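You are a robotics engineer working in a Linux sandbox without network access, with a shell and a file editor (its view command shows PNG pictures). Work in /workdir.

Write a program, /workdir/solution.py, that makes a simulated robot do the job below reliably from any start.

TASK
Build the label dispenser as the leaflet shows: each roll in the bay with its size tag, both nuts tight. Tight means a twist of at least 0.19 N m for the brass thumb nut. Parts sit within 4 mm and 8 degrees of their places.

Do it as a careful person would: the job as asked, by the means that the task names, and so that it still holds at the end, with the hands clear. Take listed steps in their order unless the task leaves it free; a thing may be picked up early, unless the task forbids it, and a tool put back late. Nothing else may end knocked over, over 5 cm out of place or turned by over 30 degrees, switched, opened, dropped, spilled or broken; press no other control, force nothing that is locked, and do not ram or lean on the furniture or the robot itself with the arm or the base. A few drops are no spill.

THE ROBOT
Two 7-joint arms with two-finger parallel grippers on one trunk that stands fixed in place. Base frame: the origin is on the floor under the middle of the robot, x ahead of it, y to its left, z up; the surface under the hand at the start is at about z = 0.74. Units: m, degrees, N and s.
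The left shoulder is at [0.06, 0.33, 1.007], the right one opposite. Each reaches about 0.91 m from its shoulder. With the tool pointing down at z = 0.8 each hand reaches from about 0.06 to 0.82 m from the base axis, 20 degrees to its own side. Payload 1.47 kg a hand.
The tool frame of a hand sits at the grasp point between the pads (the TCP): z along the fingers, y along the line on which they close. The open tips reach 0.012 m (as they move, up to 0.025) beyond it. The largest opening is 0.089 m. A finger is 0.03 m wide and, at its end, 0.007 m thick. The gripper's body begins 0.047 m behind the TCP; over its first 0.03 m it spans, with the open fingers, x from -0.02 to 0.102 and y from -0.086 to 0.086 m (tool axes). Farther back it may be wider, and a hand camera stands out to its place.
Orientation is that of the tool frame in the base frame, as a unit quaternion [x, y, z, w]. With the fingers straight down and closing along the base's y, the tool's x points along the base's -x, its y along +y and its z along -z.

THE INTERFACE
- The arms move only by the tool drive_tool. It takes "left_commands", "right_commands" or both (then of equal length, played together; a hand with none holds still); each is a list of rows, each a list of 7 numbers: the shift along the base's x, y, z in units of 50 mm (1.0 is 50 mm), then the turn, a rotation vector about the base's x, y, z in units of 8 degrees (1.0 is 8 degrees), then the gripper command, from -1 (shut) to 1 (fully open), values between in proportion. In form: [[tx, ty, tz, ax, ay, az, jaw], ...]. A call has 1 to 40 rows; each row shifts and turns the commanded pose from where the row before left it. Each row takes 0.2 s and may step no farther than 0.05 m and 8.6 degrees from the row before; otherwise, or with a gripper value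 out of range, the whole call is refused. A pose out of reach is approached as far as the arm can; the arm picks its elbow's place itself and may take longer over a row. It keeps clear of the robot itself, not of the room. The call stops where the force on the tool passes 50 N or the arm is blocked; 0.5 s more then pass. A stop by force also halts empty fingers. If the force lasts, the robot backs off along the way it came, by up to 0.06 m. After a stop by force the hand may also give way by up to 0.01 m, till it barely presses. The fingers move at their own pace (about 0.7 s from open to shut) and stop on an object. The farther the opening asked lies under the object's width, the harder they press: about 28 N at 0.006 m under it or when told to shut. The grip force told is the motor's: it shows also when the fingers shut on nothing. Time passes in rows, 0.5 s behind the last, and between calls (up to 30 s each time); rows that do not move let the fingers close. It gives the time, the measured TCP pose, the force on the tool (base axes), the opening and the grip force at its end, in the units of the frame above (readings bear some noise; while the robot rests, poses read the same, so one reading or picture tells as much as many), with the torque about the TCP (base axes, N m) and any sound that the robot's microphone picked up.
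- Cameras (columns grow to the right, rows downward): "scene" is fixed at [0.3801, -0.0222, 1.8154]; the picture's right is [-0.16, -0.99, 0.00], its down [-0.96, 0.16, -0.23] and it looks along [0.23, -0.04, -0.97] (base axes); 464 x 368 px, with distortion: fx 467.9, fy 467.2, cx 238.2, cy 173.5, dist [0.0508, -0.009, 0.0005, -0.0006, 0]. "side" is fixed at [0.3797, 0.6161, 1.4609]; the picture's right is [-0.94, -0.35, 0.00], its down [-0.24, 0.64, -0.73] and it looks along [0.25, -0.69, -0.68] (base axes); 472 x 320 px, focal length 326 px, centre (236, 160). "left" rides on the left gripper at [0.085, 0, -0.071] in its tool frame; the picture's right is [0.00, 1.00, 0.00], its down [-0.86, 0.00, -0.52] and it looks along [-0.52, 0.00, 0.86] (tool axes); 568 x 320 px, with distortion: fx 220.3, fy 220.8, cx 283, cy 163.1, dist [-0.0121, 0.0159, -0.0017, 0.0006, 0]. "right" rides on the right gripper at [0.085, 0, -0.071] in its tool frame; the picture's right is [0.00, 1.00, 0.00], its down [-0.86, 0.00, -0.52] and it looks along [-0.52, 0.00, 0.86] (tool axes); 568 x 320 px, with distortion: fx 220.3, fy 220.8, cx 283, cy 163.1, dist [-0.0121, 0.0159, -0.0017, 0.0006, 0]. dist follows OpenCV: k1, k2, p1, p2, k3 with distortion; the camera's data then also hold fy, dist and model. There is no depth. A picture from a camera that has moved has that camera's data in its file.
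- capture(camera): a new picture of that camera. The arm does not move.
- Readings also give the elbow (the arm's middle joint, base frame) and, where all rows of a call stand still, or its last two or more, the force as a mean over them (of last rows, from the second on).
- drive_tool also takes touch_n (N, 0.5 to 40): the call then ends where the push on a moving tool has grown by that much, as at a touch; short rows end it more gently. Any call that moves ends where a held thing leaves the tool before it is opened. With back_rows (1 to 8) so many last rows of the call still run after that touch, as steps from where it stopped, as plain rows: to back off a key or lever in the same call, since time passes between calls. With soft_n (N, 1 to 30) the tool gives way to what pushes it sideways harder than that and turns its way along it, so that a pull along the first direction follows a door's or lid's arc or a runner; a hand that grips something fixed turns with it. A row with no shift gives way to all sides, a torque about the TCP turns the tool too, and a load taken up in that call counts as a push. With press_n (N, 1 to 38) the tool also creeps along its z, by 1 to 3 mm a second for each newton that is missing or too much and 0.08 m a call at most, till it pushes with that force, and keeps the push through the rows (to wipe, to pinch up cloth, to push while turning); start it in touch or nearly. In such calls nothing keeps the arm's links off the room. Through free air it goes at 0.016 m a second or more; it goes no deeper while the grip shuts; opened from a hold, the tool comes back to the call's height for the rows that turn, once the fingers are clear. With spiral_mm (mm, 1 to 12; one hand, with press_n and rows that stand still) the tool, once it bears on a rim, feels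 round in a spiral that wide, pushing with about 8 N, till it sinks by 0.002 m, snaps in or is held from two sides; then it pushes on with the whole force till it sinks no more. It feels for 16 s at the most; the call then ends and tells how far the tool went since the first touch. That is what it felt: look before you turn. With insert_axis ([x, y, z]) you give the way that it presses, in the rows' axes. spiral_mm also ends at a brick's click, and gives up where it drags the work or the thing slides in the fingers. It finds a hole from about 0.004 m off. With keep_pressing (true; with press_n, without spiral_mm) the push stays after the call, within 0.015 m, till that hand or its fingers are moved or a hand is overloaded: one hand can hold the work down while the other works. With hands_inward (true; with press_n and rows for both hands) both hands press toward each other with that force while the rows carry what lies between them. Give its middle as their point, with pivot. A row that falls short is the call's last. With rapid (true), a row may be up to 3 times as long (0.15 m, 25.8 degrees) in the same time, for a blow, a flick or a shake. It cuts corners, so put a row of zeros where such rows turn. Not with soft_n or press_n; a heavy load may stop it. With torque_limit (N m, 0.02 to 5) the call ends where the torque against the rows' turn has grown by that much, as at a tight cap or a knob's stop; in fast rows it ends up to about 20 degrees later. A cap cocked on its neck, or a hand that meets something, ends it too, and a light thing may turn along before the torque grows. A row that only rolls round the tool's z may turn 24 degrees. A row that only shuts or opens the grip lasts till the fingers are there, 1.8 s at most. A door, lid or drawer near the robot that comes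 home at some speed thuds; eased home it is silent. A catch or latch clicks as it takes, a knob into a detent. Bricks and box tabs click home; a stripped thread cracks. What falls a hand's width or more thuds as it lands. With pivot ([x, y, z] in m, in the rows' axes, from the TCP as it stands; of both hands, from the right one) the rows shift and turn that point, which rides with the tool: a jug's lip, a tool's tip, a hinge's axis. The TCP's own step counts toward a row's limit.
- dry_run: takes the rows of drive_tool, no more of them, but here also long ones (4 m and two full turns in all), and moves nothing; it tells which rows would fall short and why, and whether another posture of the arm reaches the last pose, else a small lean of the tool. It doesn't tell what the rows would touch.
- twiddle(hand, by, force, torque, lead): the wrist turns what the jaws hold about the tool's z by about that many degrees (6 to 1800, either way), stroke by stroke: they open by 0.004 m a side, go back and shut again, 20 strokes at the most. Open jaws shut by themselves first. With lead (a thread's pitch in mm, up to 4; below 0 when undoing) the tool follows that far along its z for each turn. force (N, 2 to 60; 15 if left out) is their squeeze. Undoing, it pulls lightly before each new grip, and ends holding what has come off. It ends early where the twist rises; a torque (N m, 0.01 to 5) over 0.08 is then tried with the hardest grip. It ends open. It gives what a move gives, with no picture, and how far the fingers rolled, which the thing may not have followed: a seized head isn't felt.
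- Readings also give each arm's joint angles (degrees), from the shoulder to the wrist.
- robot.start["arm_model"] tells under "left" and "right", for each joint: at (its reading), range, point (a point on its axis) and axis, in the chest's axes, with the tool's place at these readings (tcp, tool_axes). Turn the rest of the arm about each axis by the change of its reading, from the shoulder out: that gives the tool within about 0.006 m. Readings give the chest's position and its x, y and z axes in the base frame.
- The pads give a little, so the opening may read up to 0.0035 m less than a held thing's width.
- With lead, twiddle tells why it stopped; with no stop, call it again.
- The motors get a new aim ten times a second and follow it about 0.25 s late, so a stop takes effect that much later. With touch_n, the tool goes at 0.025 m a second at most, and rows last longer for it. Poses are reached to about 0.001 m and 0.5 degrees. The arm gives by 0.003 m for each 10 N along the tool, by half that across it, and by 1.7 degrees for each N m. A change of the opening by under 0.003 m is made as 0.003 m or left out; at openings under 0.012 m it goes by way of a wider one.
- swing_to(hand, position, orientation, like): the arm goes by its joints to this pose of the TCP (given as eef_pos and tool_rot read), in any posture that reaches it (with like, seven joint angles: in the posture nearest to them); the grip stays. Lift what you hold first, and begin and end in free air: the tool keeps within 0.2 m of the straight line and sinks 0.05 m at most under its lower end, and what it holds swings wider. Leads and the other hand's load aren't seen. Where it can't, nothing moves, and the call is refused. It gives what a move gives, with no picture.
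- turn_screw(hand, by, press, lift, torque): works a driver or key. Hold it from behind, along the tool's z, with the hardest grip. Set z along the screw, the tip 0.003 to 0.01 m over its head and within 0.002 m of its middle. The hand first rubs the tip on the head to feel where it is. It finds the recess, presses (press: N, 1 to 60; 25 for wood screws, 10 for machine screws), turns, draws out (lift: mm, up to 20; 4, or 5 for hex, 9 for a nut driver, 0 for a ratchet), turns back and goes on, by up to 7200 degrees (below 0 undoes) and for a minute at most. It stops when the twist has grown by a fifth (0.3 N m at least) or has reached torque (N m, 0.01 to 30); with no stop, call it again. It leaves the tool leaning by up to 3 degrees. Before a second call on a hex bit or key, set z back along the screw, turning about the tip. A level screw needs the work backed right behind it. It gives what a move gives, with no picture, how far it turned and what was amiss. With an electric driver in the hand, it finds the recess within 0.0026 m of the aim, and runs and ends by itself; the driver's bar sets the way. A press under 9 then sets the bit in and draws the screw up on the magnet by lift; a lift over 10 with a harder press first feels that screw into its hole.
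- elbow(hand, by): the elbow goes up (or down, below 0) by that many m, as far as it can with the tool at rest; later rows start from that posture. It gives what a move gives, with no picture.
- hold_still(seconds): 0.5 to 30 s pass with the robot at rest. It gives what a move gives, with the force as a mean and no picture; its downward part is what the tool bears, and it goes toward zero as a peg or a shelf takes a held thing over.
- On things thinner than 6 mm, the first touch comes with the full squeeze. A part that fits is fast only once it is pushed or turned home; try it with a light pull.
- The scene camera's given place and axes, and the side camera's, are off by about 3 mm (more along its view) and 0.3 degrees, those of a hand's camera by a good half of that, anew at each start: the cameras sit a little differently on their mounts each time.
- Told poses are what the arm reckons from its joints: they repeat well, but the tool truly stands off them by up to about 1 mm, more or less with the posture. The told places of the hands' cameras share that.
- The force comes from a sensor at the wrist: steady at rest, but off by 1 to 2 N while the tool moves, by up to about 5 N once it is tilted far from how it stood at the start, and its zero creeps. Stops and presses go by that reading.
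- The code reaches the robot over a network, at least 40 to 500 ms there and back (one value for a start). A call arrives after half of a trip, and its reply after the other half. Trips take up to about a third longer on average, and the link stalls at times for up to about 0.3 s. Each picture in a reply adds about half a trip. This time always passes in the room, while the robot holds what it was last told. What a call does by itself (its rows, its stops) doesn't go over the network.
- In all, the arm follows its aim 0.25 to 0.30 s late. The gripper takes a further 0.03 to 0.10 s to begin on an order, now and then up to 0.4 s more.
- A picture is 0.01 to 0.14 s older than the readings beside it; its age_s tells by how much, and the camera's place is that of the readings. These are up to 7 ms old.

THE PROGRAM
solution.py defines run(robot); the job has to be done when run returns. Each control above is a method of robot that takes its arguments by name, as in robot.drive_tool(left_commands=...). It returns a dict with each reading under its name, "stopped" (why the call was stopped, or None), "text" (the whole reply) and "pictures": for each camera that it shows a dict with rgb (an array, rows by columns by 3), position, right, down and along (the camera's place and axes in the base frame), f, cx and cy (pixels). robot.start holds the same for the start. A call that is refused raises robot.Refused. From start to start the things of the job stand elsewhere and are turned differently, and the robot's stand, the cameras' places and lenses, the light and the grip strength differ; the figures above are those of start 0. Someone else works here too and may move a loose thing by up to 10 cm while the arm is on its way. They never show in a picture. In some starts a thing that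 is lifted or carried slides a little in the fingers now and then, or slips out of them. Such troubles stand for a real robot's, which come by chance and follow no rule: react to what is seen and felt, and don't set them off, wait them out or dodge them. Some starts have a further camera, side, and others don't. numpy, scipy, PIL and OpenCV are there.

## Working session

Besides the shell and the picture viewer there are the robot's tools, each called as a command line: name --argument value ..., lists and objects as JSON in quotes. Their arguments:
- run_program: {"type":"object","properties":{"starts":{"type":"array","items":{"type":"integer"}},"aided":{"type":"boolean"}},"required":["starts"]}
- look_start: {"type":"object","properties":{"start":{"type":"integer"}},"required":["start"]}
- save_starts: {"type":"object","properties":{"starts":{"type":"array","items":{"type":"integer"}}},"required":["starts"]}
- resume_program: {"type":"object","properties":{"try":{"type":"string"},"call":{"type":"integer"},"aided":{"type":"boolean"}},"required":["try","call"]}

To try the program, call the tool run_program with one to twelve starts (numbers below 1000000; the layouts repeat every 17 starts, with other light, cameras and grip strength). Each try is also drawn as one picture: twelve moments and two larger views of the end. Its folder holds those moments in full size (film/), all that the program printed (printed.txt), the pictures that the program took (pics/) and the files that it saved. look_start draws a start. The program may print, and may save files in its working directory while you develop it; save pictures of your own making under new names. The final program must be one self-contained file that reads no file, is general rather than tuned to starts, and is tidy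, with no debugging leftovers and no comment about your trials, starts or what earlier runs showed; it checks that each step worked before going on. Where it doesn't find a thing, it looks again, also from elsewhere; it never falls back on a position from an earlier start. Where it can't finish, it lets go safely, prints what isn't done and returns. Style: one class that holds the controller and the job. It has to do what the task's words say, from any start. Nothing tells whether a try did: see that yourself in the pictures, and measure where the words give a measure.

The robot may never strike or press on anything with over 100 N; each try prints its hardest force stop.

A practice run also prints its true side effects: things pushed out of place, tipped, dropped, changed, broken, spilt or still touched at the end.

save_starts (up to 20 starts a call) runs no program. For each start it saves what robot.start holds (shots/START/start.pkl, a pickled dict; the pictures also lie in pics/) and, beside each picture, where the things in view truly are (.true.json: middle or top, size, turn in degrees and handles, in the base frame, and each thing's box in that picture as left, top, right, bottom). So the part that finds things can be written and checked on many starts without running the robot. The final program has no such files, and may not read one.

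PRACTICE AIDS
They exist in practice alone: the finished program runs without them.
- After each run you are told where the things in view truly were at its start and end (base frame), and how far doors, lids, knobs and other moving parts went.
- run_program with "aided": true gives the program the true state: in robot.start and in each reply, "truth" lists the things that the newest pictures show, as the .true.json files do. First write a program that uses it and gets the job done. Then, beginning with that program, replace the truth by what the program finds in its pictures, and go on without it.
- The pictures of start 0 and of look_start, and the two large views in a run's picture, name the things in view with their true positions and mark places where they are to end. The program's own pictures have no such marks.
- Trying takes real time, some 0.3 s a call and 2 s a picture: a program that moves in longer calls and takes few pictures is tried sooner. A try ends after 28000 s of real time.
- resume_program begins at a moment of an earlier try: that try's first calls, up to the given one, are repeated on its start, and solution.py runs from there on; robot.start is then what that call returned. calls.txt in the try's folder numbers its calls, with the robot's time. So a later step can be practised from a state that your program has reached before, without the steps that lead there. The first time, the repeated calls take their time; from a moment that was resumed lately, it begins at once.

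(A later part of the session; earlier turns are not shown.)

```bash
cd /workdir && cat src/k_job.py src/x_job.py src/g_motion.py
```

```text
    # ------------------------------------------------------------ the job

    def persist(self, step, *arguments, tries=12):
        """Does a step, starting it afresh after each setback."""
        for attempt in range(tries):
            try:
                return step(*arguments)
            except (Setback, self.robot.Refused, ValueError) as reason:  # the last: a fit that has nothing to go by
                print('Setback: %s.' % reason)
                self.recover()
                if attempt == tries - 1:
                    raise Setback(str(reason)) from reason
                if self.lying() and (attempt or 'force' in str(reason)):
                    self.follow_base()

    def sits(self, part, views, place):
        """Whether the pictures show a part in its place. Notes its pose if they show it at all."""
        kind = part.kind
        place = nearest_twin(kind, place, part.pose)
        spread = np.array([MM] * 3 + [min(4 * DEG, 1.5 * MM / kind.model.radius)] * 3)
        fit = refine(kind, [dulled(view) if kind.glossy else view for view in views], place,
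                     self.shapes([part]) + self.fixed_shapes(), spread / 2, reaches=((1.5, 1.2, 1), (.8, .7)))
        fit = max(fit, self.fit(part, views, place, spread), key=lambda other: other.edges + .06 * (other is fit))
        if not convincing(fit):
            return False
        part.pose = fit.pose
        error = gap(nearest_twin(kind, place, fit.pose), fit.pose)
        if kind.model.radius > .1:  # a slender part's turn about itself hardly shows
            error[3:] = np.cross(error[3:], place[:3, :3] @ kind.length)
        return np.linalg.norm(error[:3]) < 3.2 * MM and np.linalg.norm(error[3:]) < min(6 * DEG, 5 * MM / kind.model.radius)

    def place(self, part):
        """Gets a part into its seat, in as many moves as that takes."""
        goal = shifted(self.seat(part), part.kind.drop * part.kind.threaded * Z)
        for _ in range(7):
            views = self.locate(part)
            error = gap(nearest_twin(part.kind, goal, part.pose), part.pose)
            if np.linalg.norm(error[:3]) < .01 and np.linalg.norm(error[3:]) < 1 and self.sits(part, views, goal):
                return
            self.review(part, views)
            move = self.next_move(part)
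            missed = sum(np.linalg.norm((bad - part.pose)[:3, 3]) < .045 for bad in self.failed)
            low = apply(part.pose, part.kind.model.corners)[:, 2].max() < self.table + .016
            if not move or (move.cost > 9 or low and missed > 1) and self.rng.random() < .5:
                self.drag(part)
                continue
            cameras = self.carry(move, views if move.part is part else self.locate(move.part))
            if not move.aside and self.sits(part, self.steady_views(cameras), goal):
                return
        raise Setback('the %s does not stay in its seat' % part.kind.name)

    def tighten(self, nut):
        """Runs a nut down its stud and tries its twist."""
        seat, width = self.seat(nut), nut.kind.width
        hand = self.nearer_hand(seat[:3, 3])
        centre = np.r_[seat[:2, 3], np.clip(nut.pose[2, 3], seat[2, 3], seat[2, 3] + nut.kind.drop)]
        tools = np.array([pose(centre + (fingertip(width) - 1) * MM * Z, self.base.pose[:3, :3] @ downward(yaw))
                          for yaw in range(0, 360, 15)])
        self.clear_sweep(nut, tools)
        self.park(OTHER[hand])
        joints, reached = postures(self.arms[hand], tools[::12])
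        start = tools[::12][(np.abs(joints[:, 6]) + 999 * ~reached).argmin()]
        self.travel(hand, start, down=False)
        self.drive(hand, opening=width + 12, wait=2)
        if self.come_down(hand, start) > 2.5 * MM:
            raise Setback('the fingers touch something on the way to the nut')
        for _ in range(8):
            reply = self.note(self.robot.twiddle(hand=hand, by=720, force=15, torque=TWIST, lead=PITCH))
            sunk = min((start - self.tool(hand))[2, 3], centre[2] - seat[2, 3])
            self.unwind(hand, start[:3, 3] - sunk * Z)
            if 'twist' in (reply['stopped'] or ''):
                break
        self.drive(hand, opening=0)
        rows = [[0, 0, 0, 0, 0, -1 / 8, -1]] * 25
        tight = self.gripping(hand, width) and 'torque' in (self.note(self.robot.drive_tool(
            **{hand + '_commands': rows}, torque_limit=.85 * TWIST))['stopped'] or '')
        self.drive(hand, opening=width + 12, wait=2)
        self.rise(hand, .04)
        nut.pose = seat
        if not self.sits(nut, self.close_views(nut), seat):
            self.locate(nut)
            raise Setback('the nut is not down on the strips')
        if not tight:
            raise Setback('the nut is not tight yet')

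    def clear_sweep(self, nut, tools):
        """Takes rolls away that the hand would meet as it turns through some poses."""
        model = hand_model(nut.kind.width + 14)
        for other in self.neighbours(nut, tools[0, :3, 3], .11):
            ground = np.zeros(MAP_SIZE, np.float32)
            stamp(ground, other.kind.model, other.pose)
            if headroom(widened(ground, 5), tools, np.vstack([model.fingers, model.body])).min() < .012:
                views = self.locate(other)
                move = self.make_room(other, tools[0, :3, 3])
                if move:
                    self.carry(move, views)
                    self.locate(other)

    def build(self):
        """Puts in what is still missing, in the leaflet's order."""
        for part in self.parts:
            if not part.done:
                self.persist(self.place, part)
                if part.kind.threaded:
                    self.persist(self.tighten, part, tries=4)
                part.pose[2, 3], part.done = self.seat(part)[2, 3], True

    def inspect(self):
        """Looks once more at the tags and rolls, which nothing holds down."""
        views = self.scan([(apply(self.base.pose, [-.02, y, .04]), (.08, .07)) for y in (-.07, .07)], .22, 3)
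        for part in self.parts:
            if part.kind.name.endswith(('tag', 'roll')):
                part.done = self.sits(part, views, self.seat(part))

    def work(self):
        try:
            self.persist(self.survey, tries=3)
            self.build()
            self.inspect()
            self.build()
        except Setback:
            pass
        for hand in HANDS:
            try:
                self.persist(self.park, hand, tries=2)
            except Setback:
                print('The %s hand could not be taken aside.' % hand)
        left = [part.kind.name for part in self.parts if not part.done]
        print('Not done: %s.' % ', '.join(left) if left else 'The dispenser is built.')


def run(robot):
    Assembler(robot).work()


# ---------------------------------------------------------------- the controller and the job

HANDS = ('left', 'right')
OTHER = dict(zip(HANDS, HANDS[::-1]))
WIDEST = 89  # mm between the open fingers
TWIST = .26  # N m on a tight nut
PITCH = 1.  # mm
STANDOFF = .16  # from where a hand comes in to take a part over from the other
# Ways to fit the hand in, the best first: play of each finger, margin beside it and room under it (mm), then a toll.
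FITS = ((6, 4, 1, 0), (3, 4, 1, .6), (6, 2, -1.2, 1.3), (3, 2, -1.2, 1.8), (2, 1, -1.2, 3))
LENS = np.array([85, 0, -70.7]) * MM  # a hand camera's place in its tool frame
LINK = solid([cylinder(2, 75, -40, 380)], step=100)
STAND = solid([box((-200, 165), (-465, 465), (650, 745)), box((-100, 50), (-80, 80), (0, 650))] +
              [cylinder(2, 68, 745, 1000, (60, y)) for y in (330, -330)], step=100)


def downward(yaw, pitch=0.):
    """Tool orientation: fingers down, camera towards the robot; then pitched away from the camera and yawed."""
    return turn(Z, yaw) @ turn(Y, -pitch) @ np.diag([-1., 1, -1])


class Setback(Exception):
    """A step did not go as planned; it can be tried again."""


class Assembler:
    """Drives the robot, keeps track of where the parts are and builds the dispenser."""

    def __init__(self, robot):
        self.robot = robot
        self.state = dict(robot.start)
        self.rng = np.random.default_rng(0)
        chest = pose(self.state['chest position'], Rotation.from_matrix(np.array(self.state['chest axes']).T).as_matrix())
        self.arms = {hand: make_arm(self.state['arm_model'][hand], chest) for hand in HANDS}
        self.jaw = {hand: WIDEST for hand in HANDS}
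        self.held = dict.fromkeys(HANDS)
        self.cast = {}
        self.mount = {camera: np.eye(4) for camera in (*HANDS, 'scene')}
        self.drift = {camera: np.zeros(3) for camera in self.mount}
        self.misreadings, self.lens = {}, {}
        for hand in HANDS:
            camera = camera_pose(self.state['pictures'][hand])
            self.lens[hand] = pose(LENS, self.reading(hand)[:3, :3].T @ camera[:3, :3])
            self.misreadings[hand] = [camera[:3, 3] - apply(self.reading(hand), LENS)]
        self.table = .74
        self.parked = {hand: arm_balls(arm, postures(arm, self.parking(hand))[0])[0] for hand, arm in self.arms.items()}
        self.base = Record(kind=make_base(), pose=None)
        self.parts = make_kit()
        for part in self.parts:
            part.pose, part.seen, part.hold, part.width, part.done = None, None, None, 0, False
        self.boards, self.rough = np.zeros((2, *MAP_SIZE), np.float32)
        self.wood, self.bare = np.ones(MAP_SIZE // 4, np.uint8), np.zeros(MAP_SIZE // 4, np.uint8)
        self.maps, self.failed = {}, []

    # ------------------------------------------------------------ readings

    def note(self, reply):
        self.state.update(reply)
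        for hand, part in self.held.items():
            if part:
                part.pose = self.tool(hand) @ part.hold
        return reply

    def reading(self, hand):
        return pose(self.state[hand + '_eef_pos'], Rotation.from_quat(self.state[hand + '_tool_rot']).as_matrix())

    def tool(self, hand):
        """A tool's pose: its reading, corrected by what the pictures have shown."""
        return shifted(self.reading(hand), np.median(self.misreadings[hand][-15:], 0) + self.drift[hand])

    def joints(self, hand):
        return np.array(self.state[hand + '_joint angles'])

    def opening(self, hand):
        return min(self.state[hand + '_opening'] / MM, WIDEST)

    def hand(self, hand):
        return hand_model(int(round(self.opening(hand))))

    # ------------------------------------------------------------ what stands in the way

    def lying(self, but=()):
        """The parts that are known to be on the table or in the dispenser."""
        return [p for p in self.parts if p.pose is not None and p.hold is None and not any(p is q for q in but)]

    def shapes(self, but=()):
        return [(p.kind.model, p.pose, .5 * MM) for p in self.lying(but)]

    def ground(self, margin, but=(), wary=False):
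        """Height map, grown by a margin (mm).

        A wary one also allows for holders, for things beside the kit and for loose parts that get moved."""
        parts = self.lying(but) + [self.base] * (self.base.pose is not None)
        key = (wary, b''.join(p.pose.tobytes() for p in parts), self.boards.sum())
        if key not in self.maps:
            ground = self.boards + np.float32(self.table)
            if wary:
                ground[:] = self.table + .11
                if parts:
                    i, j = cells(np.vstack([apply(p.pose, p.kind.model.corners) for p in parts]))
                    ground[:i.max() + 30, max(j.min() - 70, 0):j.max() + 70] = self.table + .025
                for part in (p for p in self.lying(but) if not p.done):
                    corners = apply(part.pose, part.kind.model.corners)
                    i, j = cells(corners)
                    window = ground[max(i.min() - 85, 0):i.max() + 85, max(j.min() - 85, 0):j.max() + 85]
                    window[:] = np.maximum(window, min(corners[:, 2].max(), self.table + .09))
            for part in parts:
                stamp(ground, part.kind.model, part.pose)
            if self.base.pose is not None:
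                stamp(ground, LEAFLET, self.base.pose)
            self.maps = dict(list(self.maps.items())[-2:])
            self.maps[key] = {0: ground}
        levels = self.maps[key]
        if margin not in levels:
            levels[margin] = widened(levels[0], margin)
        return levels[margin]

    def load(self, hand, step):
        """Points (tool frame) on what a hand holds."""
        part = self.held[hand]
        if not part:
            return np.zeros((0, 3))
        points = apply(part.hold, np.vstack([part.kind.model.points, part.kind.model.skin]))
        return points[np.unique(np.round(points / step), axis=0, return_index=True)[1]]

    def in_free_air(self, hand, tools, spare=0.):
        """Which tool poses keep the hand, as it is or opened, and its load well above everything."""
        models = [self.hand(hand)] + [hand_model(WIDEST)] * (not self.held[hand])
        points = np.vstack([m.fingers[::4] for m in models] + [models[-1].body, self.load(hand, 12 * MM)])
        return headroom(self.ground(16, wary=True), tools, points) > 12 * MM + spare

    def arm_gap(self, hand, joints):
        """For rows of joint angles, how far the arm is from the other one."""
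        other = OTHER[hand]
        balls = arm_balls(self.arms[other], self.joints(other)[None], self.load(other, .03))[0]
        if self.held[other]:  # it is about to go down
            balls = np.vstack([balls, balls - [0, 0, self.held[other].kind.entry + .015, 0]])
        return ball_gap(arm_balls(self.arms[hand], joints, self.load(hand, .03)), balls)

    # ------------------------------------------------------------ moving

    def drive(self, hand, target=None, opening=None, step=.03, wait=1, **guard):
        """A straight move and a change of the opening (mm). Tells why it stopped early, if it did."""
        if opening is not None:
            self.jaw[hand] = opening
        jaw = float(np.clip(2 * self.jaw[hand] / WIDEST - 1, -1, 1))
        rows = [[0.] * 6 + [jaw]] * wait
        if target is not None:
            error = gap(self.tool(hand), target)
            count = int(np.clip(max(np.linalg.norm(error[:3]) / step, np.linalg.norm(error[3:]) / (6 * DEG)) + 1, 1, 40 - wait))
            rows = [[*map(float, error / count / np.repeat([.05, 8 * DEG], 3)), jaw]] * count + rows
        return self.note(self.robot.drive_tool(**{hand + '_commands': rows}, **guard))['stopped']

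    def glide(self, hand, target, exact=False, **how):
        """A straight move through free air."""
        for _ in range(3):
            stopped = self.drive(hand, target, **how)
            if stopped:
                raise Setback(stopped)
            if np.linalg.norm(gap(self.tool(hand), target)[:3]) < (.45 * MM if exact else 3 * MM):
                return
        if np.linalg.norm(gap(self.tool(hand), target)[:3]) > 3 * MM:
            raise Setback('the arm falls short')

    def unwind(self, hand, position):
        """Shifts a hand a little way, while its wrist turns back from the end of its range."""
        joints = self.joints(hand)
        axis = forward(self.arms[hand], joints[None])[2][0, 6]
        back = turn(axis, np.clip(joints[6], -120, 120) - joints[6])
        self.glide(hand, pose(position, back @ self.tool(hand)[:3, :3]), step=.002)

    def free_path(self, hand, start, end, spare):
        """The joint angles along a swing; None if it leaves the free air."""
        path = np.linspace(start, end, int(np.abs(end - start).max() / 2.5) + 2)
        return path if self.in_free_air(hand, forward(self.arms[hand], path)[0], spare).all() else None

    def swing(self, hand, target, joints):
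        """A move by the joints, in legs short enough to stay on the path that is checked. False if it can't be made."""
        start = self.joints(hand)
        if self.free_path(hand, start, joints, -.008) is None:
            return False
        legs = int(np.abs(joints - start)[:6].max() / 60) + 1
        path = np.linspace(start, joints, legs + 1)[1:]
        target = shifted(target, (self.reading(hand) - self.tool(hand))[:3, 3])
        for T, like in zip([*forward(self.arms[hand], path)[0][:-1], target], path):
            try:
                reply = self.robot.swing_to(hand=hand, position=T[:3, 3].tolist(), like=like.tolist(),
                                            orientation=Rotation.from_matrix(T[:3, :3]).as_quat().tolist())
            except self.robot.Refused:
                return False
            if self.note(reply)['stopped']:
                raise Setback(reply['stopped'])
        return True

    def route(self, hand, target, spare):
        """The shortest way to a pose of the form: straight up, a swing with height to spare, straight down."""
        arm, lifts = self.arms[hand], np.array([0, .025, .05, .08, .12, .16, .2, .25])
        ends = []
        for T, now in ((self.tool(hand), self.joints(hand)), (target, None)):
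            poses = np.array([shifted(T, lift * Z) for lift in lifts])
            joints, reached = postures(arm, poses, now)
            ends.append(Record(poses=poses, joints=joints, good=reached))
        up, down = ends
        up.joints[0], up.good[0] = self.joints(hand), True
        for end in ends:
            end.good = end.good & self.in_free_air(hand, end.poses, spare)
        pairs = product(np.flatnonzero(up.good), np.flatnonzero(down.good))
        for i, j in sorted(pairs, key=lambda pair: sum(pair) + np.count_nonzero(pair)):
            path = self.free_path(hand, up.joints[i], down.joints[j], spare)
            if path is not None:
                room = self.arm_gap(hand, np.vstack([up.joints[:i + 1], path, down.joints[:j + 1]]))
                return Record(up=up.poses[i] if i else None, over=down.poses[j], joints=down.joints[j], down=j > 0,
                              crowded=room.min() < min(.02, room[0] - .005))

    def travel(self, hand, target, down=True, yielding=False):
        """Takes a hand to a pose, or without down to the free air above it; higher ways are tried after a refusal.

        If the arms would come close, the other one goes aside first, or a yielding one backs away from it."""
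        other = OTHER[hand]
        for spare in (0, .02, .04, .08):
            way = self.route(hand, target, spare)
            if way and way.crowded:
                if yielding:
                    away = unit((self.tool(hand) - self.tool(other))[:3, 3] * [1, 1, 0])
                    self.glide(hand, shifted(self.tool(hand), .08 * away + .04 * Z))
                elif not self.held[other]:
                    self.park(other, yielding=True)
                way = self.route(hand, target, spare)
            if not way or way.crowded:
                break
            if way.up is not None:
                self.glide(hand, way.up)
            if self.swing(hand, way.over, way.joints):
                if way.down and down:
                    self.glide(hand, target)
                return
        self.failed.append(target)
        raise Setback('there is no free way for the %s hand' % hand)

    def parking(self, hand):
        """The pose in which a hand waits, out of the way."""
        side = np.sign(self.arms[hand].points[0, 1])
        return pose([.36, .54 * side, self.table + .25], downward(120 * side))

    def park(self, hand, yielding=False):
        if np.linalg.norm(gap(self.tool(hand), self.parking(hand))[:3]) > .01:
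            self.travel(hand, self.parking(hand), yielding=yielding)
```

```bash
cd /workdir && ls runs | tail -30; grep -n -i -A6 "twiddle" runs/027_start187/calls.txt | cut -c1-260 | head -120
```

```text
025_start139
025_start146
025_start151
025_start155
026_start172
026_start174
026_start176
026_start177
026_start178
026_start179
026_start180
026_start181
026_start182
026_start183
026_start184
026_start185
027_start187
027_start188
027_start190
027_start192
027_start193
027_start195
027_start196
027_start197
027_start199
027_start201
027_start202
027_start203
028_start196
029_start196
419:419 816.2 s twiddle
420-420 817.9 s drive_tool
421:421 867.4 s twiddle
422-422 868.7 s drive_tool
423:423 918.2 s twiddle
424-424 919.5 s drive_tool
425:425 933.4 s twiddle
426-426 935.3 s drive_tool
427-427 936.5 s drive_tool
428-428 943.2 s drive_tool
429-429 944.6 s drive_tool
430-430 947.3 s drive_tool
431-431 948.9 s drive_tool
--
442:442 1003.2 s twiddle
443-443 1004.5 s drive_tool
444-444 1006.1 s drive_tool
445-445 1012.8 s drive_tool
446-446 1014.3 s drive_tool
447-447 1017.0 s drive_tool
448-448 1018.3 s drive_tool
--
472:472 1077.7 s twiddle
473-473 1079.0 s drive_tool
474-474 1080.5 s drive_tool
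475-475 1081.9 s drive_tool
476-476 1083.4 s drive_tool
477-477 1086.1 s drive_tool
478-478 1087.6 s drive_tool
--
532:532 1222.3 s twiddle
533-533 1225.4 s drive_tool
534:534 1274.7 s twiddle
535-535 1276.1 s drive_tool
536:536 1325.2 s twiddle
537-537 1326.5 s drive_tool
538:538 1339.9 s twiddle
539-539 1342.0 s drive_tool
540-540 1343.5 s drive_tool
541-541 1350.1 s drive_tool
542-542 1351.6 s drive_tool
543-543 1354.3 s drive_tool
544-544 1356.0 s swing_to
--
556:556 1386.4 s twiddle
557-557 1387.7 s drive_tool
558-558 1389.2 s drive_tool
559-559 1390.4 s drive_tool
560-560 1391.8 s drive_tool
561-561 1394.5 s drive_tool
562-562 1396.0 s swing_to
```

```bash
cd /workdir && cat src/i_plan.py && sed -n 1,213p src/d_parts.py
```

```text
    # ------------------------------------------------------------ planning

    def seat(self, part):
        """Where a part is to end up."""
        return self.base.pose @ part.seat

    def release_pose(self, part):
        """Where a part is let go to get into its seat."""
        return shifted(self.seat(part), part.kind.drop * Z)

    def stances(self, hand, part, T, grips, tilt, but=(), slanting=False):
        """The tool poses in which a hand that comes straight down can take or leave a part at T.

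        Each has its grip, the opening to use, the joint angles and a cost. With slanting, the hand may also
        come down behind the pose, by the distance back, and go on along its fingers."""
        kind = part.kind
        tools = ((settled(kind, T) @ kind.symmetries)[:, None] @ grips.poses).reshape(-1, 4, 4)
        slant, lean = (np.arccos(np.clip(value, -1, 1)) / DEG for value in (-tools[:, 2, 2], np.hypot(*tools[:, :2, 1].T)))
        index = np.flatnonzero((slant < tilt) & (lean < (60 if slanting else 32)))
        tools, grip = tools[index], index % len(grips.poses)
        own = np.zeros(MAP_SIZE, np.float32)
        stamp(own, kind.model, T)
        cost, (opening, back) = np.full(len(tools), np.inf), np.zeros((2, len(tools)))
        for (play, margin, least, toll), width, behind in product(FITS, np.unique(grips.widths[grip]), (0, .025)[:1 + slanting]):
            wide = int(np.clip(width + 2 * play, 13, WIDEST))
            left = np.flatnonzero(np.isinf(cost) & (grips.widths[grip] == width))
            ground, opened, ready = self.ground(margin, [part, *but]), hand_model(wide), tools @ pose(-behind * Z)
            tests = [(ground, tools, opened.fingers, least), (ground, tools, hand_model(width).fingers, least),
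                     (own, ready, hand_model(wide - 3).fingers, 1), (own, ready, opened.body, 1),
                     (self.ground(margin + 2, [part, *but]), tools, opened.body, 1)]
            tests += [(ground, ready, np.vstack([opened.fingers, opened.body]), 1)] * bool(behind)
            for heights, poses, points, room in tests:
                left = left[headroom(heights, poses[left], points) > room * MM]
            if behind:
                left = left[[slides_on(kind.model, inverse(T) @ tool, wide - 3) for tool in tools[left]]]
            cost[left], opening[left], back[left] = toll + 20 * behind, wide, behind
        cost += grips.costs[grip] / 2 + (slant[index] / 40) ** 2 + (lean[index] / (40 if slanting else 20)) ** 2
        for bad in self.failed:
            cost += 2 * ((np.linalg.norm(tools[:, :2, 3] - bad[:2, 3], axis=1) < .012) & (tools[:, 2, 3] > bad[2, 3] - .06) &
                         (np.abs(tools[:, :3, 1] @ bad[:3, 1]) > .9))
        keep = np.flatnonzero(np.isfinite(cost))
        for k in keep if slanting else ():
            tips = apply(tools[k], hand_model(int(opening[k])).tips)
            cost[k] += 6 * np.mean(self.rough[cells(tips)] * (tips[:, 2] < self.table + .016))
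        joints = np.zeros((len(tools), 7))
        for lift in (.12, 0):
            if len(keep):
                joints[keep], reached = postures(self.arms[hand], [shifted(tool, lift * Z) for tool in tools[keep]])
                keep = keep[reached & (ball_gap(arm_balls(self.arms[hand], joints[keep]), self.parked[OTHER[hand]]) > .025)]
        cost += .6 * np.linalg.norm(T[:3, 3] - self.arms[hand].points[0]) - .3 + np.abs(joints[:, 6]) / 900
        cost += np.maximum(60 - joints[:, 3], 0) / 40 + np.maximum(20 - joints[:, 5], 0) / 20
        cost += 20 * np.maximum(.22 - (tools @ pose(-.25 * Z))[:, 0, 3], 0)  # the wrist is cramped near the robot's stand
        return [Record(hand=hand, number=grip[k], grip=grips.poses[grip[k]], width=grips.widths[grip[k]], cost=cost[k],
                       pose=tools[k] @ inverse(grips.poses[grip[k]]), opening=opening[k], back=back[k], joints=joints[k])
                for k in keep[cost[keep].argsort()]]

    def plan(self, part, start, goal, but=(), memo=None, fallen=False):
        """The best way for one hand to take a part from one pose to another, if there is one."""
        memo = {} if memo is None else memo

        def stances(hand, T, tilt, slanting):
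            key = hand, T.tobytes(), tilt, slanting, fallen
            if key not in memo:
                memo[key] = self.stances(hand, part, T, part.kind.grips[fallen], tilt, but, slanting)
            return memo[key]

        best, onto_stud = None, part.kind.threaded and np.allclose(goal, self.release_pose(part))
        for tilt, enough in ((18, 1.6 + 3 * fallen), (38, 2.6 + 3 * fallen), (66, np.inf)):
            for hand in HANDS:
                takes, leaves = stances(hand, start, tilt, fallen), {}
                for leave in stances(hand, goal, tilt, False) if takes else ():
                    leaves.setdefault(leave.number, []).append(leave)
                for take in takes:
                    for leave in leaves.get(take.number, ()):
                        cost = take.cost + leave.cost + np.abs(take.joints - leave.joints).sum() / 600
                        cost += 5 * (onto_stud and leave.grip[2, 2] > -.9)  # a nut that is held askew is apt to tip off
                        cost += .7 * (not part.kind.round and np.sum(take.pose[:3, :3] * leave.pose[:3, :3]) < -.4)  # a half turn
                        if not best or cost < best.cost:
                            best = Record(part=part, take=take, leave=leave, cost=cost, meeting=None, aside=False)
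            if best and best.cost < enough:
                break
        return best

    def meeting(self, take, grip):
        """A pose in free air in which a part that one hand has taken can be gripped by the other."""
        a, b = take.grip[:3, 2], grip[:3, 2]
        down, across = -Z, -Y * np.sign(self.arms[take.hand].points[0, 1])
        R = np.c_[down, across, np.cross(down, across)] @ np.c_[unit(a + b), unit(a - b), unit(np.cross(b, a))].T
        choices = np.array(list(product((.34, .42), (.15, .22), (0, 25, -25, 50, -50), (0, 20, -20), (0, 15, -15))))
        poses = np.array([pose([x, 0, self.table + height], turn(Z, yaw) @ turn(Y, lean) @ turn(X, roll) @ R)
                          for x, height, yaw, lean, roll in choices])
        cost, links = np.abs(choices) @ [0, 10, .01, .02, .03], []
        for hand, tools in ((take.hand, poses @ take.grip), (OTHER[take.hand], poses @ grip)):
            arm = self.arms[hand]
            joints, reached = postures(arm, tools)
            far, reached_far = postures(arm, tools @ pose(-STANDOFF * Z))
            cost[~(reached & reached_far & self.in_free_air(hand, tools, .02)) | (np.abs(far - joints).max(1) > 60)] = np.inf
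            cost += np.abs(joints[:, 6]) / 300 + np.maximum(25 - np.abs(joints[:, 5]), 0) / 10
            links.append(arm_balls(arm, joints)[:, len(HAND_BALLS) - 2:])
        for k in cost.argsort():
            if np.isfinite(cost[k]) and ball_gap(links[0][k:k + 1], links[1][k])[0] > .02:
                return poses[k]

    def plan_passing(self, part, start, goal):
        """The best way for one hand to take a part and pass it to the other, which leaves it at the goal."""
        kind, options = part.kind, []
        for hand in HANDS:
            takes = self.stances(hand, part, start, kind.grips[1], 66, slanting=True)[:60]
            leaves = self.stances(OTHER[hand], part, goal, kind.grips[1], 38)[:60] if takes else ()
            for take, leave, twin in product(takes, leaves, kind.symmetries):
                opposed = take.grip[:3, 2] @ twin[:3, :3] @ leave.grip[:3, 2]
                if -.6 < opposed < .55:
                    options.append((take.cost + leave.cost + abs(opposed) + 2, take, leave, twin))
        for cost, take, leave, twin in sorted(options, key=lambda option: option[0])[:3000]:
            if hands_clear(take.grip, take.width, twin @ leave.grip, leave.width):
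                meeting = self.meeting(take, twin @ leave.grip)
                if meeting is not None:
                    return Record(part=part, take=take, leave=leave, cost=cost, meeting=(meeting, meeting @ twin), aside=False)

    def clear_spots(self, part, near):
        """A few bare, level places beside the base and well away from all parts, the nearest first."""
        ground = self.ground(0, [part])[2::4, 2::4]
        level = cv2.morphologyEx(ground, cv2.MORPH_GRADIENT, np.ones((2, 2))) < MM
        room, apart = (4 * MM * cv2.distanceTransform(np.uint8(free), cv2.DIST_L2, 3)
                       for free in (level & (cv2.medianBlur(self.bare, 3) > 0), ground < self.table + .01))
        size = part.kind.model.radius
        i, j = np.nonzero((room > .45 * size + .008) & (apart > size + .012))
        spots = np.c_[(np.c_[i, j] * 4 + 2 + MAP_CORNER) * MM, ground[i, j]]
        cost = np.linalg.norm(spots - near, axis=1) - 2 * np.minimum(apart[i, j], size + .05) - 3 * np.minimum(room[i, j], .035)
        cost[apply(inverse(self.base.pose), spots)[:, 0] > .09] = np.inf
        found = []
        while len(found) < 6 and np.isfinite(cost).any():
            found.append(spots[cost.argmin()])
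            cost[np.linalg.norm(spots - found[-1], axis=1) < .07] = np.inf
        return found

    def plan_aside(self, part, near, fallen=False):
        """The best way to set a part down at a clear spot from which it can go on to its seat."""
        kind, best, memo = part.kind, None, {}
        if kind.round:
            rests = kind.rests[:1] + [turn(Z, yaw) @ R for R in kind.rests[:2] for yaw in range(0, 360, 90) if abs(R[2, 2]) < .5]
        else:
            rests = [turn(Z, yaw) @ R for R in kind.rests[1:2] for yaw in range(0, 360, 90)]
        for k, spot in enumerate(self.clear_spots(part, near)[:6 - 3 * fallen]):
            for rest in rests:
                R = self.base.pose[:3, :3] @ rest
                goal = pose(spot + (kind.drop * kind.threaded - (kind.model.corners @ R[2]).min()) * Z, R)
                first = self.plan(part, part.pose, goal, memo=memo, fallen=fallen)
                if first and (not best or first.cost < best.total - 1):
                    second = (self.plan(part, goal, self.release_pose(part), memo=memo) if kind.round else
                              self.plan_passing(part, goal, self.release_pose(part)))
                    if second and (not best or first.cost + second.cost < best.total):
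                        best, first.total, first.aside = first, first.cost + second.cost, True
            if best and (best.total < 3 + 2 * k or fallen):
                break
        return best

    def neighbours(self, part, position, within):
        """The other loose parts near a place, the nearest first."""
        def distance(other):
            return depth(other.kind.model, apply(inverse(other.pose), [position]))[0]

        return sorted((p for p in self.lying([part]) if not p.done and distance(p) < within), key=distance)

    def make_room(self, roll, place):
        """The move that takes a roll further from a place."""
        return self.plan_aside(roll, roll.pose[:3, 3] + .15 * unit(roll.pose[:3, 3] - place))

    def next_move(self, part):
        """What to do about a part: take it to its seat, take a roll out of its way, or set it down elsewhere."""
        kind, goal, place = part.kind, self.release_pose(part), part.pose[:3, 3]
        move = self.plan(part, part.pose, goal)
        cost = move.cost if move else np.inf
        rolls = [other for spot in (place, goal[:3, 3]) for other in self.neighbours(part, spot, .1)
                 if other.kind.name.endswith('roll')]
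        for roll in rolls if cost > 2.6 else ():
            freed = self.plan(part, part.pose, goal, [roll])
            aside = freed and freed.cost < cost - 1.4 and self.make_room(roll, place)
            if aside:
                return aside
        if cost > 4:
            moves = [move, self.plan(part, part.pose, goal, fallen=True),
                     not kind.round and self.plan_passing(part, part.pose, goal)]
            move = min(filter(None, moves), key=lambda move: move.cost, default=None)
            cost = move.cost if move else np.inf
        for fallen in (False, True):
            aside = (cost > (9 if fallen else 4) and (fallen or kind.round) and
                     self.plan_aside(part, (place + goal[:3, 3]) / 2, fallen))
            if aside and aside.total + 1 < cost:
                return aside
        for roll in () if move else rolls:
            move = move or self.make_room(roll, place)
        return move

    def plan_drag(self, part):
        """A stroke that takes a part to where there is more room round it: the hand, its pose on the part and the shift.

        Last comes how much further it goes, and back again, to push a tray away from it."""
        model, T, hand = part.kind.model, part.pose, self.nearer_hand(part.pose[:3, 3])
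        points, top = apply(T, model.points[::2]), apply(T, model.skin[model.normals @ T[2, :3] > .6])
        top = top[np.linalg.norm(top - T[:3, 3], axis=1).argsort()]
        spots = top[[0, *spread_out(top[:len(top) * 2 // 3 + 1], 6)]] if len(top) else top
        others = self.fixed_shapes() + [shape for shape in self.shapes([part])
                                        if np.linalg.norm(shape[1][:3, 3] - T[:3, 3]) < shape[0].radius + model.radius + .08]
        boards = self.boards + self.table

        def room(shift):
            return np.min([depth(other, apply(inverse(P), points + shift + 1.5 * MM * Z)) for other, P, _ in others], 0)

        def crowding(shift):
            spot, low = cells(points + shift), points[:, 2].min() + 2 * MM
            return np.mean((self.ground(12, [part])[spot] > low) + 2. * (fixed[spot] > low) + rough[spot])

        fixed = np.zeros(MAP_SIZE, np.float32)
        for other, P, _ in others:
            stamp(fixed, other, P)
        fixed, tight, rough, fingers = widened(fixed, 14), widened(fixed, 2), widened(self.rough, 12), hand_model(0)
        strokes = []
        for length, a in product((.008, .015, .03, .06), range(0, 360, 30)):
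            shift = self.base.pose[:3, :3] @ turn(Z, a) @ X * length
            pushes = (boards[cells(points + shift)] > points[:, 2] + 3 * MM).mean() > .1
            spare = pushes * .016 * unit(shift)
            path = np.linspace(0, 1, 6)[1:, None] * (shift + spare)
            if (length < .02 or not pushes) and min(room(step).min() for step in path) > min(room(0).min(), 0) - MM:
                cost = crowding(shift) + 3 * max(self.rough[cells(points + step)].mean() for step in path) + 3 * length
                grips = () if pushes else self.stances(hand, part, shifted(T, shift), part.kind.grips[1], 10, slanting=True)
                cost += min([4] + [grip.cost for grip in grips]) + .5 * self.rng.random()
                strokes.append((cost, shift, spare, () if pushes else path))
        for _, shift, spare, path in sorted(strokes, key=lambda stroke: stroke[0]):
            for spot in spots:
                tools = np.array([pose(spot + fingertip(0) * MM * Z, downward(yaw + gap(np.eye(4), self.base.pose)[5] / DEG))
                                  for yaw in range(0, 360, 30)])
                for step in (0 * shift, *path):
                    moved = np.array([shifted(tool, step) for tool in tools]).reshape(-1, 4, 4)
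                    tools = tools[headroom(tight, moved, np.vstack([fingers.fingers, fingers.body])) > 0]
                tools = tools[headroom(boards, tools, fingers.fingers) > -MM] if spot[2] > self.table + .009 else tools
                if len(tools):
                    joints, reached = postures(self.arms[hand], tools)
                    along = np.abs(tools[:, :3, 0] @ T[:3, :3] @ part.kind.length)
                    if reached.any():
                        return hand, tools[(np.abs(joints[:, 6]) / 900 - along + 9 * ~reached).argmin()], shift, spare
        raise Setback('no hand can get at the %s' % part.kind.name)


# ---------------------------------------------------------------- the kit (sizes in mm)

DIRECTIONS = np.array([[np.sqrt(1 - z * z) * np.cos(2.4 * k), np.sqrt(1 - z * z) * np.sin(2.4 * k), z]
                       for k, z in enumerate(np.linspace(-.99, .99, 100))])


def both(low, high):
    """A span and its mirror image."""
    return (low, high), (-high, -low)


def mirrored(outline):
    return outline, [(-a, b) for a, b in outline]


def make_base():
    pieces = [box((-94.6, 94.6), (-154.6, 154.6), (0, 8))]
    for y in (-134, -67, 0, 67, 134):
        pieces += [box(np.add(x, 33), np.add(w, y), (8, 21)) for x in both(39, 55) for w in both(3.5, 6.3)]
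        pieces += [box(np.add(x, 33), (y - 6.3, y + 6.3), (8, 21)) for x in both(57.1, 59.6)]
    for y in (-100.5, -33.5, 33.5, 100.5):
        pieces += [box(np.add(x, -85.9), (y - 15.6, y + 15.6), (8, 15.5)) for x in both(3, 5.1)]
        pieces += [box((-91, -80.8), np.add(w, y), (8, 15.5)) for w in both(16.7, 18.6)]
    for y in (-140, 140):
        pieces += [cylinder(2, 8, 8, 20, (-57, y)), cylinder(2, 3, 20, 44.5, (-57, y))]
    return make_kind('base', solid(pieces, step=4), 'slate', [np.eye(3)], [np.eye(3)], None, entry=0)


def grips(anchors, closing, width, depths, offsets=(0,), cost=0.):
    """Tool poses in a part's frame that shut along an axis on anchor points, from all sides.

    The anchor lies so deep behind the fingertips and so far off the pads' middle; the
    first of each choice is the best."""
    poses, costs = [], []
    for (i, anchor), (j, deep), offset, sign, a in product(
            enumerate(anchors), enumerate(depths), offsets, (1, -1), range(0, 360, 15)):
        z = turn(closing, a) @ np.roll(closing, 1)
        R = np.c_[np.cross(sign * closing, z), sign * closing, z]
        poses.append(pose((np.array(anchor) - R @ [offset, 0, fingertip(width) - deep]) * MM, R))
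        costs.append(cost + .4 * i + .5 * j + .06 * abs(offset))
    return Record(poses=np.array(poses), costs=np.array(costs), widths=np.full(len(poses), width))


def joined(records):
    return Record(**{name: np.concatenate([vars(record)[name] for record in records]) for name in vars(records[0])})


def make_aspects(model, colours, colour):
    """For each of DIRECTIONS, the part's area and probes that show from there.

    Two in three lie on the part and carry its colours; every third lies just outside its outline."""
    margin = min(2 * MM + .05 * model.radius, 6 * MM)
    points, wanted, areas = [], [], []
    for d in DIRECTIONS:
        flat = np.eye(3) - np.outer(d, d)
        facing = model.normals @ d
        on = np.flatnonzero((facing > min(.2, facing[colours >= 0].max() - .01)) & (colours >= 0))
        on = on[::len(on) // 400 + 1]
        hidden = blocked(model, d, model.skin[on])
        on = on[hidden <= hidden.all()]
        on = np.resize(on[spread_out(model.skin[on] @ flat, 64)], (32, 2))
        edges, tangents = contour(model, d)
        side = margin * unit(np.cross(tangents, d))
        off = np.vstack([edges + side, edges - side])[::len(edges) // 200 * 2 + 1]
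        off = off[~blocked(model, d, 2 * off - d, .5 * margin)]
        off = off[np.resize(spread_out(off @ flat, 32), (32, 1))]
        points.append(np.concatenate([model.skin[on], off], 1).reshape(-1, 3))
        wanted.append(np.c_[colours[on], np.full(32, colour)].ravel())
        areas.append(np.maximum(facing, 0).sum() * (1.5 * model.step) ** 2)
    return Record(points=np.float32(points), colours=np.array(wanted), areas=np.array(areas))


def make_kind(name, model, colour, symmetries, rests, holds, entry, drop=0., paint=None):
    """rests: turns in which the part can lie, the way it is built in first. holds: its usual grips, then those for
    when it has fallen. entry: how far it is lowered between its neighbours. drop: how far above its seat it is let go."""
    colour = COLOURS.index(colour)
    colours = np.full(len(model.skin), colour)
    if paint:
        colours = paint(model.skin / MM, model.normals, colours)
    chosen = np.random.default_rng(0).permutation(np.flatnonzero(colours >= 0))[:300]
    probes = Record(points=model.skin[chosen], normals=model.normals[chosen], colours=colours[chosen])
    return Record(name=name, model=model, colour=colour, probes=probes, aspects=make_aspects(model, colours, colour),
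                  rests=rests, grips=holds and (holds[0], joined(holds)), width=holds and holds[0].widths[0], fallen=None,
                  symmetries=np.array([pose(rotation=R) for R in symmetries]), round=len(symmetries) > 8,
                  glossy=name == 'roller', threaded=name == 'nut', lettered=name.endswith('tag'),
                  entry=entry * MM, drop=drop * MM, length=np.eye(3)[np.ptp(model.corners, axis=0).argmax()])


def make_kit():
    """The parts in the leaflet's order, each with its seat in the frame of the base."""
    same, crosswise, level = np.eye(3), turn(Z, 90), turn(X, 90)
    half = [same, turn(Z, 180)]
    spin = [turn(Z, a) for a in range(0, 360, 15)]
    flat = [same, level, level.T]
    tooth = [(28.7, -9.4), (55, -9.4), (55, 24), (52, 27), (31.4, 27), (28.7, 20.3)]
    middle = [(-19.3, -9.4), (19.3, -9.4), (19.3, 20.3), (16.6, 27), (-16.6, 27), (-19.3, 20.3)]
    bar = [(-55, 7.5), (55, 7.5), (55, 24), (52, 27), (-52, 27), (-55, 24)]
    notched = solid([box((-55, 55), (-2, 2), (-27, -9.4))] + [prism(1, edge, -2, 2) for edge in (middle, *mirrored(tooth))])
    holds = [grips([(0, 0, 10)], Y, 4, (12, 6)), grips([(42, 0, 15), (44, 0, -15), (0, 0, -17)], Y, 4, (10, 5), cost=.8),
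             grips([(42, 0, 0), (0, 0, 0)], Z, 54, (2, 5), (0, 8, -8), cost=1)]
    cheek, lit = (make_kind('cheek', notched, colour, half, flat, holds, entry=13) for colour in ('black', 'dark'))
    cheek.fallen = lit  # its faces look grey once they are turned up to the light
    divider = make_kind(
        'divider', solid([prism(1, bar, -2, 2)] + [box(x, (-2, 2), (-27, 7.5)) for x in both(36.2, 55)]), 'orange', half, flat,
        [grips([(0, 0, 17)], Y, 4, (10, 6)), grips([(38, 0, 17), (45, 0, -14)], Y, 4, (10, 5), cost=.8),
         grips([(45, 0, 0)], Z, 54, (2, 5), (0, 7, -7), cost=1), grips([(12, 0, 17.2)], Z, 19, (2, 5), (0, 6, -6), cost=1),
         grips([(45.6, 0, -14)], X, 19, (2, 5), (0, 6, -6), cost=1.4)], entry=30)
    roller = make_kind(
        'roller', solid([cylinder(2, 8, -129.7, 129.7), cylinder(2, 3.8, -143, 143)]), 'silver',
        [a @ b for a in (same, turn(X, 180)) for b in spin], [level],
        [grips([(0, 0, 0), (0, 0, 25)], Y, 16, (7,)), grips([(0, 0, z) for z in (0, 25, 50, 75)], Y, 16, (7, 3.5), cost=1)],
        entry=40)
    strip = solid([box((-152, 152), (-9, 9), (-2, 2))], [(2, (x, 0, z), 3.7) for x in (-140, 140) for z in (-2, 2)])
    spare = [grips([(x, 0, 0) for x in (0, 30, 60, 95, 130, 148)], Y, 18, (4.5, 2), cost=1),
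             grips([(45, 0, 0), (90, 0, 0)], Z, 4, (7, 0), cost=1)]
    peel, brake = (make_kind(name, strip, colour, [a @ b for a in half for b in (same, turn(X, 180))], [same],
                             [grips([(0, 0, 0)], Y, 18, depths), *spare], entry=entry, drop=drop)
                   for name, colour, depths, entry, drop in (('silver strip', 'silver', (7, 4.5), 25, 0),
                                                             ('red strip', 'red', (4.5, 3), 16, 4)))
    nut = make_kind(
        'nut', solid([cylinder(2, 12.3, -3.15, 8.25), cylinder(2, 8.9, -8.25, -3.15)],
                     [(2, (0, 0, z), 3) for z in (-8.25, 8.25)], step=1.5), 'brass', spin, [same, level, turn(X, 180)],
        [grips([(0, 0, 2.5)], Y, 26, (4.5, 2), (0, 6, -6, 10.5, -10.5)), grips([(0, 0, 0)], Z, 16, (4, 0), (0, 10, -10), cost=1)],
        entry=9, drop=6)
    seats = [(cheek, (33, y, 35), same) for y in (134, -134)]
    seats += [(roller, (x, 0, 30), level) for x in (57, 9)]
    seats += [(divider, (33, y, 35), same) for y in (67, 0, -67)]
    seats += [(peel, (-57, 0, 22), crosswise), (brake, (-57, 0, 27.2), crosswise)]
    seats += [(nut, (-57, y, 38.2), same) for y in (140, -140)]
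    sizes = (('XL', 'green', 34, -100.5), ('L', 'red', 36, -33.5), ('M', 'blue', 38, 33.5), ('S', 'yellow', 32, 100.5))

    def lettered(points, normals, colours):
        return np.where((points[:, 2] < -8) | (np.abs(points[:, 0]) < 9) & (points[:, 2] < 12), -1, colours)

    holds = [grips([(0, 0, 8)], Y, 3, (8, 4)), grips([(0, 0, 0)], Y, 3, (0, -5, -9), (0, 10, -10), cost=.8)]
    holds += [grips([(0, 0, 0)], axis, width, (1.5, 5), (0, 8, -8, 14, -14, 19, -19), cost=1)
              for axis, width in ((X, 30), (Z, 32))]
    for size, colour, _, y in sizes:
        tag = make_kind(size + ' tag', solid([box((-14.9, 14.9), (-1.5, 1.5), (-16, 15.8))], step=2), colour,
                        half, flat, holds, entry=8, paint=lettered)
        seats.append((tag, (-86.2, y, 24), crosswise))
    for size, colour, r, y in sizes:
        def paint(points, normals, colours, r=r):
            ring = np.abs(np.hypot(*points[:, :2].T) - (r + 11) / 2) < (r - 23) / 2
            printed = np.select([points[:, 2] < 10, points[:, 2] > 15], [COLOURS.index('print'), COLOURS.index('tint')], -1)
            return np.where(np.abs(normals[:, 2]) < .5, printed, np.where(ring, colours, -1))
        height = 30 + np.sqrt((r + 8) ** 2 - 24 ** 2)
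        holds = [grips([(0, 0, 0)], Y, 2 * r, (9,)), grips([(0, 0, 0)], Y, 2 * r, (5,), (0, 12, -12, 24, -24), cost=1),
                 grips([(0, 0, 0)], Z, 58, (0, -14), cost=1)]
        roll = make_kind(size + ' roll', solid([cylinder(2, r, -29, 29)], [(2, (0, 0, z), 12.5) for z in (-29, 29)]),
                         colour, spin, [level, same, turn(X, 180)], holds, entry=62 - height + r, paint=paint)
        seats.append((roll, (33, y, height), level))
    return [Record(kind=kind, seat=pose(np.array(at) * MM, R)) for kind, at, R in seats]


# ---------------------------------------------------------------- the hand (sizes in mm, tool frame)

def fingertip(opening):
    """How far the fingertips reach beyond the grasp point."""
    return np.sqrt(55 ** 2 - (opening / 2 - 9) ** 2) - 29.9


def finger_outline(half_width, tip, chamfer, length):
    side = [(half_width, tip - length), (half_width, tip - chamfer), (half_width - chamfer, tip)]
    return side + [(-x, z) for x, z in side[::-1]]


@cache
def hand_model(opening):
    """The gripper's solid, the part of it that its own camera sees, and points on fingers and body."""
    h, tip = opening / 2, fingertip(opening)
    fingers = [prism(1, finger_outline(16, tip, 2, 20), *y) for y in both(h, h + 7)]
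    fingers += [box((-16, 16), y, (tip - 20, tip - 9)) for y in both(h, h + 8.5)]
    fingers += [box((-16, 16), y, (tip - 44, tip - 18.5)) for y in both(h, h + 12)]
    link = [(h + 4, tip - 40), (h + 18, tip - 40), (h + 42, tip - 60), (h + 42, -80), (min(h + 4, 12), -80),
            (min(h + 4, 12), -58)]
    palm = [prism(0, outline, -17, 17) for outline in mirrored(link)]
    palm += [box((-21, 27), (-50, 50), (-80, -47)), box((-48, 36), (-52, 52), (-150, -77))]
    rest = [box((64, 104), (-18, 18), (-95, -51)), box((20, 80), (-8, 8), (-135, -85)), cylinder(2, 48, -290, -150)]
    fine, coarse = solid(fingers, step=3.5), solid(palm + rest, step=11)
    return Record(whole=solid(fingers + palm + rest, step=30), seen=solid(fingers + palm, step=30),
                  tips=fine.skin[fine.skin[:, 2] > (tip - .1) * MM],
                  fingers=np.vstack([fine.points, fine.skin]), body=np.vstack([coarse.points, coarse.skin]))


def slides_on(model, tool, opening):
    """Whether a hand can come along its fingers to a pose, given in a part's frame, without meeting the part."""
    points = apply(inverse(tool), model.points)
    return depth(hand_model(opening).whole, np.vstack([points + back * Z for back in (0, .008, .016, .025)])).min() > 0


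def hands_clear(first, first_width, second, second_width, spare=2.5 * MM):
    """Whether two hands with these grips on one part stay apart, also as they open and as either draws back."""
    one, two = (hand_model(int(np.clip(width + 12, 15, 89))) for width in (first_width, second_width))
    for near, far, T in ((one, two, inverse(first) @ second), (two, one, inverse(second) @ first)):
        for back in (0, .02, .05):
            for points, margin in ((far.fingers[::3], spare), (far.body[::2], spare + 5 * MM)):
                if depth(near.whole, apply(T, points - back * Z)).min() < margin:
                    return False
    return depth(hand_model(first_width).whole, apply(inverse(first) @ second, two.fingers[::3])).min() > spare


def fingertip_model(opening):
    """The fingers' ends as they show in the hand's own picture."""
    h, tip = opening / 2, fingertip(opening) - 1.75
    return solid([prism(1, finger_outline(14.6, tip - .3, 1.8, 36), *y) for y in both(h, h + 1.5)] +
                 [prism(1, finger_outline(16.05, tip, 2, 36), *y) for y in both(h + 1.5, h + 6.5)], step=1.5)


# The leaflet leans back behind the base.
LEAFLET = solid([prism(1, [(115, 0), (380, 0), (380, 300)], -190, 210)], step=200)
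```

```bash
cd /workdir && sed -n 412,478p runs/027_start187/calls.txt | awk '{printf "%s %s %s | ", $1,$2,$4} NR%6==0{print ""}'; echo; cat runs/027_start187/printed.txt | head -20; ls runs/027_start187; grep -n "twiddle" runs/027_start190/calls.txt; cat runs/027_start190/printed.txt | head; cat solution.py | head -60; grep -rl "not tight" runs/*/printed.txt runs/*/log.txt 2>/dev/null
```

```text
412 762.8 swing_to | 413 764.1 drive_tool | 414 765.8 swing_to | 415 767.0 drive_tool | 416 768.4 drive_tool | 417 773.6 drive_tool | 
418 775.3 drive_tool | 419 816.2 twiddle | 420 817.9 drive_tool | 421 867.4 twiddle | 422 868.7 drive_tool | 423 918.2 twiddle | 
424 919.5 drive_tool | 425 933.4 twiddle | 426 935.3 drive_tool | 427 936.5 drive_tool | 428 943.2 drive_tool | 429 944.6 drive_tool | 
430 947.3 drive_tool | 431 948.9 drive_tool | 432 950.8 swing_to | 433 952.3 drive_tool | 434 952.6 capture | 435 957.1 swing_to | 
436 957.4 capture | 437 959.5 swing_to | 438 961.2 drive_tool | 439 962.5 drive_tool | 440 966.0 drive_tool | 441 967.6 drive_tool | 
442 1003.2 twiddle | 443 1004.5 drive_tool | 444 1006.1 drive_tool | 445 1012.8 drive_tool | 446 1014.3 drive_tool | 447 1017.0 drive_tool | 
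448 1018.3 drive_tool | 449 1019.7 swing_to | 450 1021.2 drive_tool | 451 1021.7 capture | 452 1024.2 swing_to | 453 1024.5 capture | 
454 1027.9 swing_to | 455 1028.2 capture | 456 1033.7 swing_to | 457 1034.0 capture | 458 1036.9 swing_to | 459 1038.8 swing_to | 
460 1040.2 swing_to | 461 1040.6 capture | 462 1044.8 swing_to | 463 1045.2 capture | 464 1048.3 swing_to | 465 1050.8 swing_to | 
466 1053.9 swing_to | 467 1056.2 swing_to | 468 1058.7 drive_tool | 469 1060.0 drive_tool | 470 1063.4 drive_tool | 471 1065.1 drive_tool | 
472 1077.7 twiddle | 473 1079.0 drive_tool | 474 1080.5 drive_tool | 475 1081.9 drive_tool | 476 1083.4 drive_tool | 477 1086.1 drive_tool | 
478 1087.6 drive_tool | 
Setback: the nut is not tight yet.
Setback: the nut is not tight yet.
Setback: the nut is not tight yet.
The dispenser is built.
calls.txt
film
film.png
pics
printed.txt
solution.py
407:407 669.5 s twiddle
409:409 719.4 s twiddle
411:411 769.0 s twiddle
413:413 781.9 s twiddle
430:430 823.2 s twiddle
483:483 952.1 s twiddle
485:485 1003.3 s twiddle
487:487 1054.8 s twiddle
489:489 1067.7 s twiddle
Setback: the nut is not tight yet.
The dispenser is built.
import numpy as np
from scipy.spatial.transform import Rotation
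np.set_printoptions(suppress=True,precision=1,linewidth=200)
def show(n,r):
    R=Rotation.from_quat(r['right_tool_rot']).as_matrix()
    print(n,np.array(r['right_eef_pos'])*1000,'y',R[:,1]*57.3,'z',R[:,2]*57.3,'F',r['right_wrist_force'],'T',r['right_torque'],'w',r['right_opening'],'t',r['time_s'],r.get('stopped') or '')
def run(robot):
    D=lambda rows,**k: robot.drive_tool(right_commands=rows,**k)
    Z0=[0]*6
    show('soft still',D([Z0+[-1]]*5,soft_n=1))
    show('open',D([Z0+[-.66]]*3))
    for yaw,dx in ((1.5,0),(-2.5,0),(0,1.5)):
        show('turn %s %s'%(yaw,dx),D([[dx/50,0,0,0,0,yaw/8,-.66]]*1+[Z0+[-.66]]))
        show(' soft shut',D([Z0+[-1]]*8,soft_n=1))
        show(' open',D([Z0+[-.66]]*3))
    show('turn',D([[0,0,0,0,0,-1.5/8,-.66]]*1+[Z0+[-.66]]))
    show('shut',D([Z0+[-1]]))
    show('soft rise',D([[0,0,.03/15/.05,0,0,0,-1]]*15,soft_n=1))
    show('still',robot.hold_still(seconds=.5))
runs/015_start0/printed.txt
runs/019_start105/printed.txt
runs/019_start109/printed.txt
runs/019_start110/printed.txt
runs/019_start116/printed.txt
runs/022_start111/printed.txt
runs/022_start137/printed.txt
runs/027_start187/printed.txt
runs/027_start190/printed.txt
runs/015_start0/log.txt
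runs/019_start105/log.txt
runs/019_start109/log.txt
runs/019_start110/log.txt
runs/019_start116/log.txt
runs/022_start111/log.txt
runs/022_start137/log.txt
```

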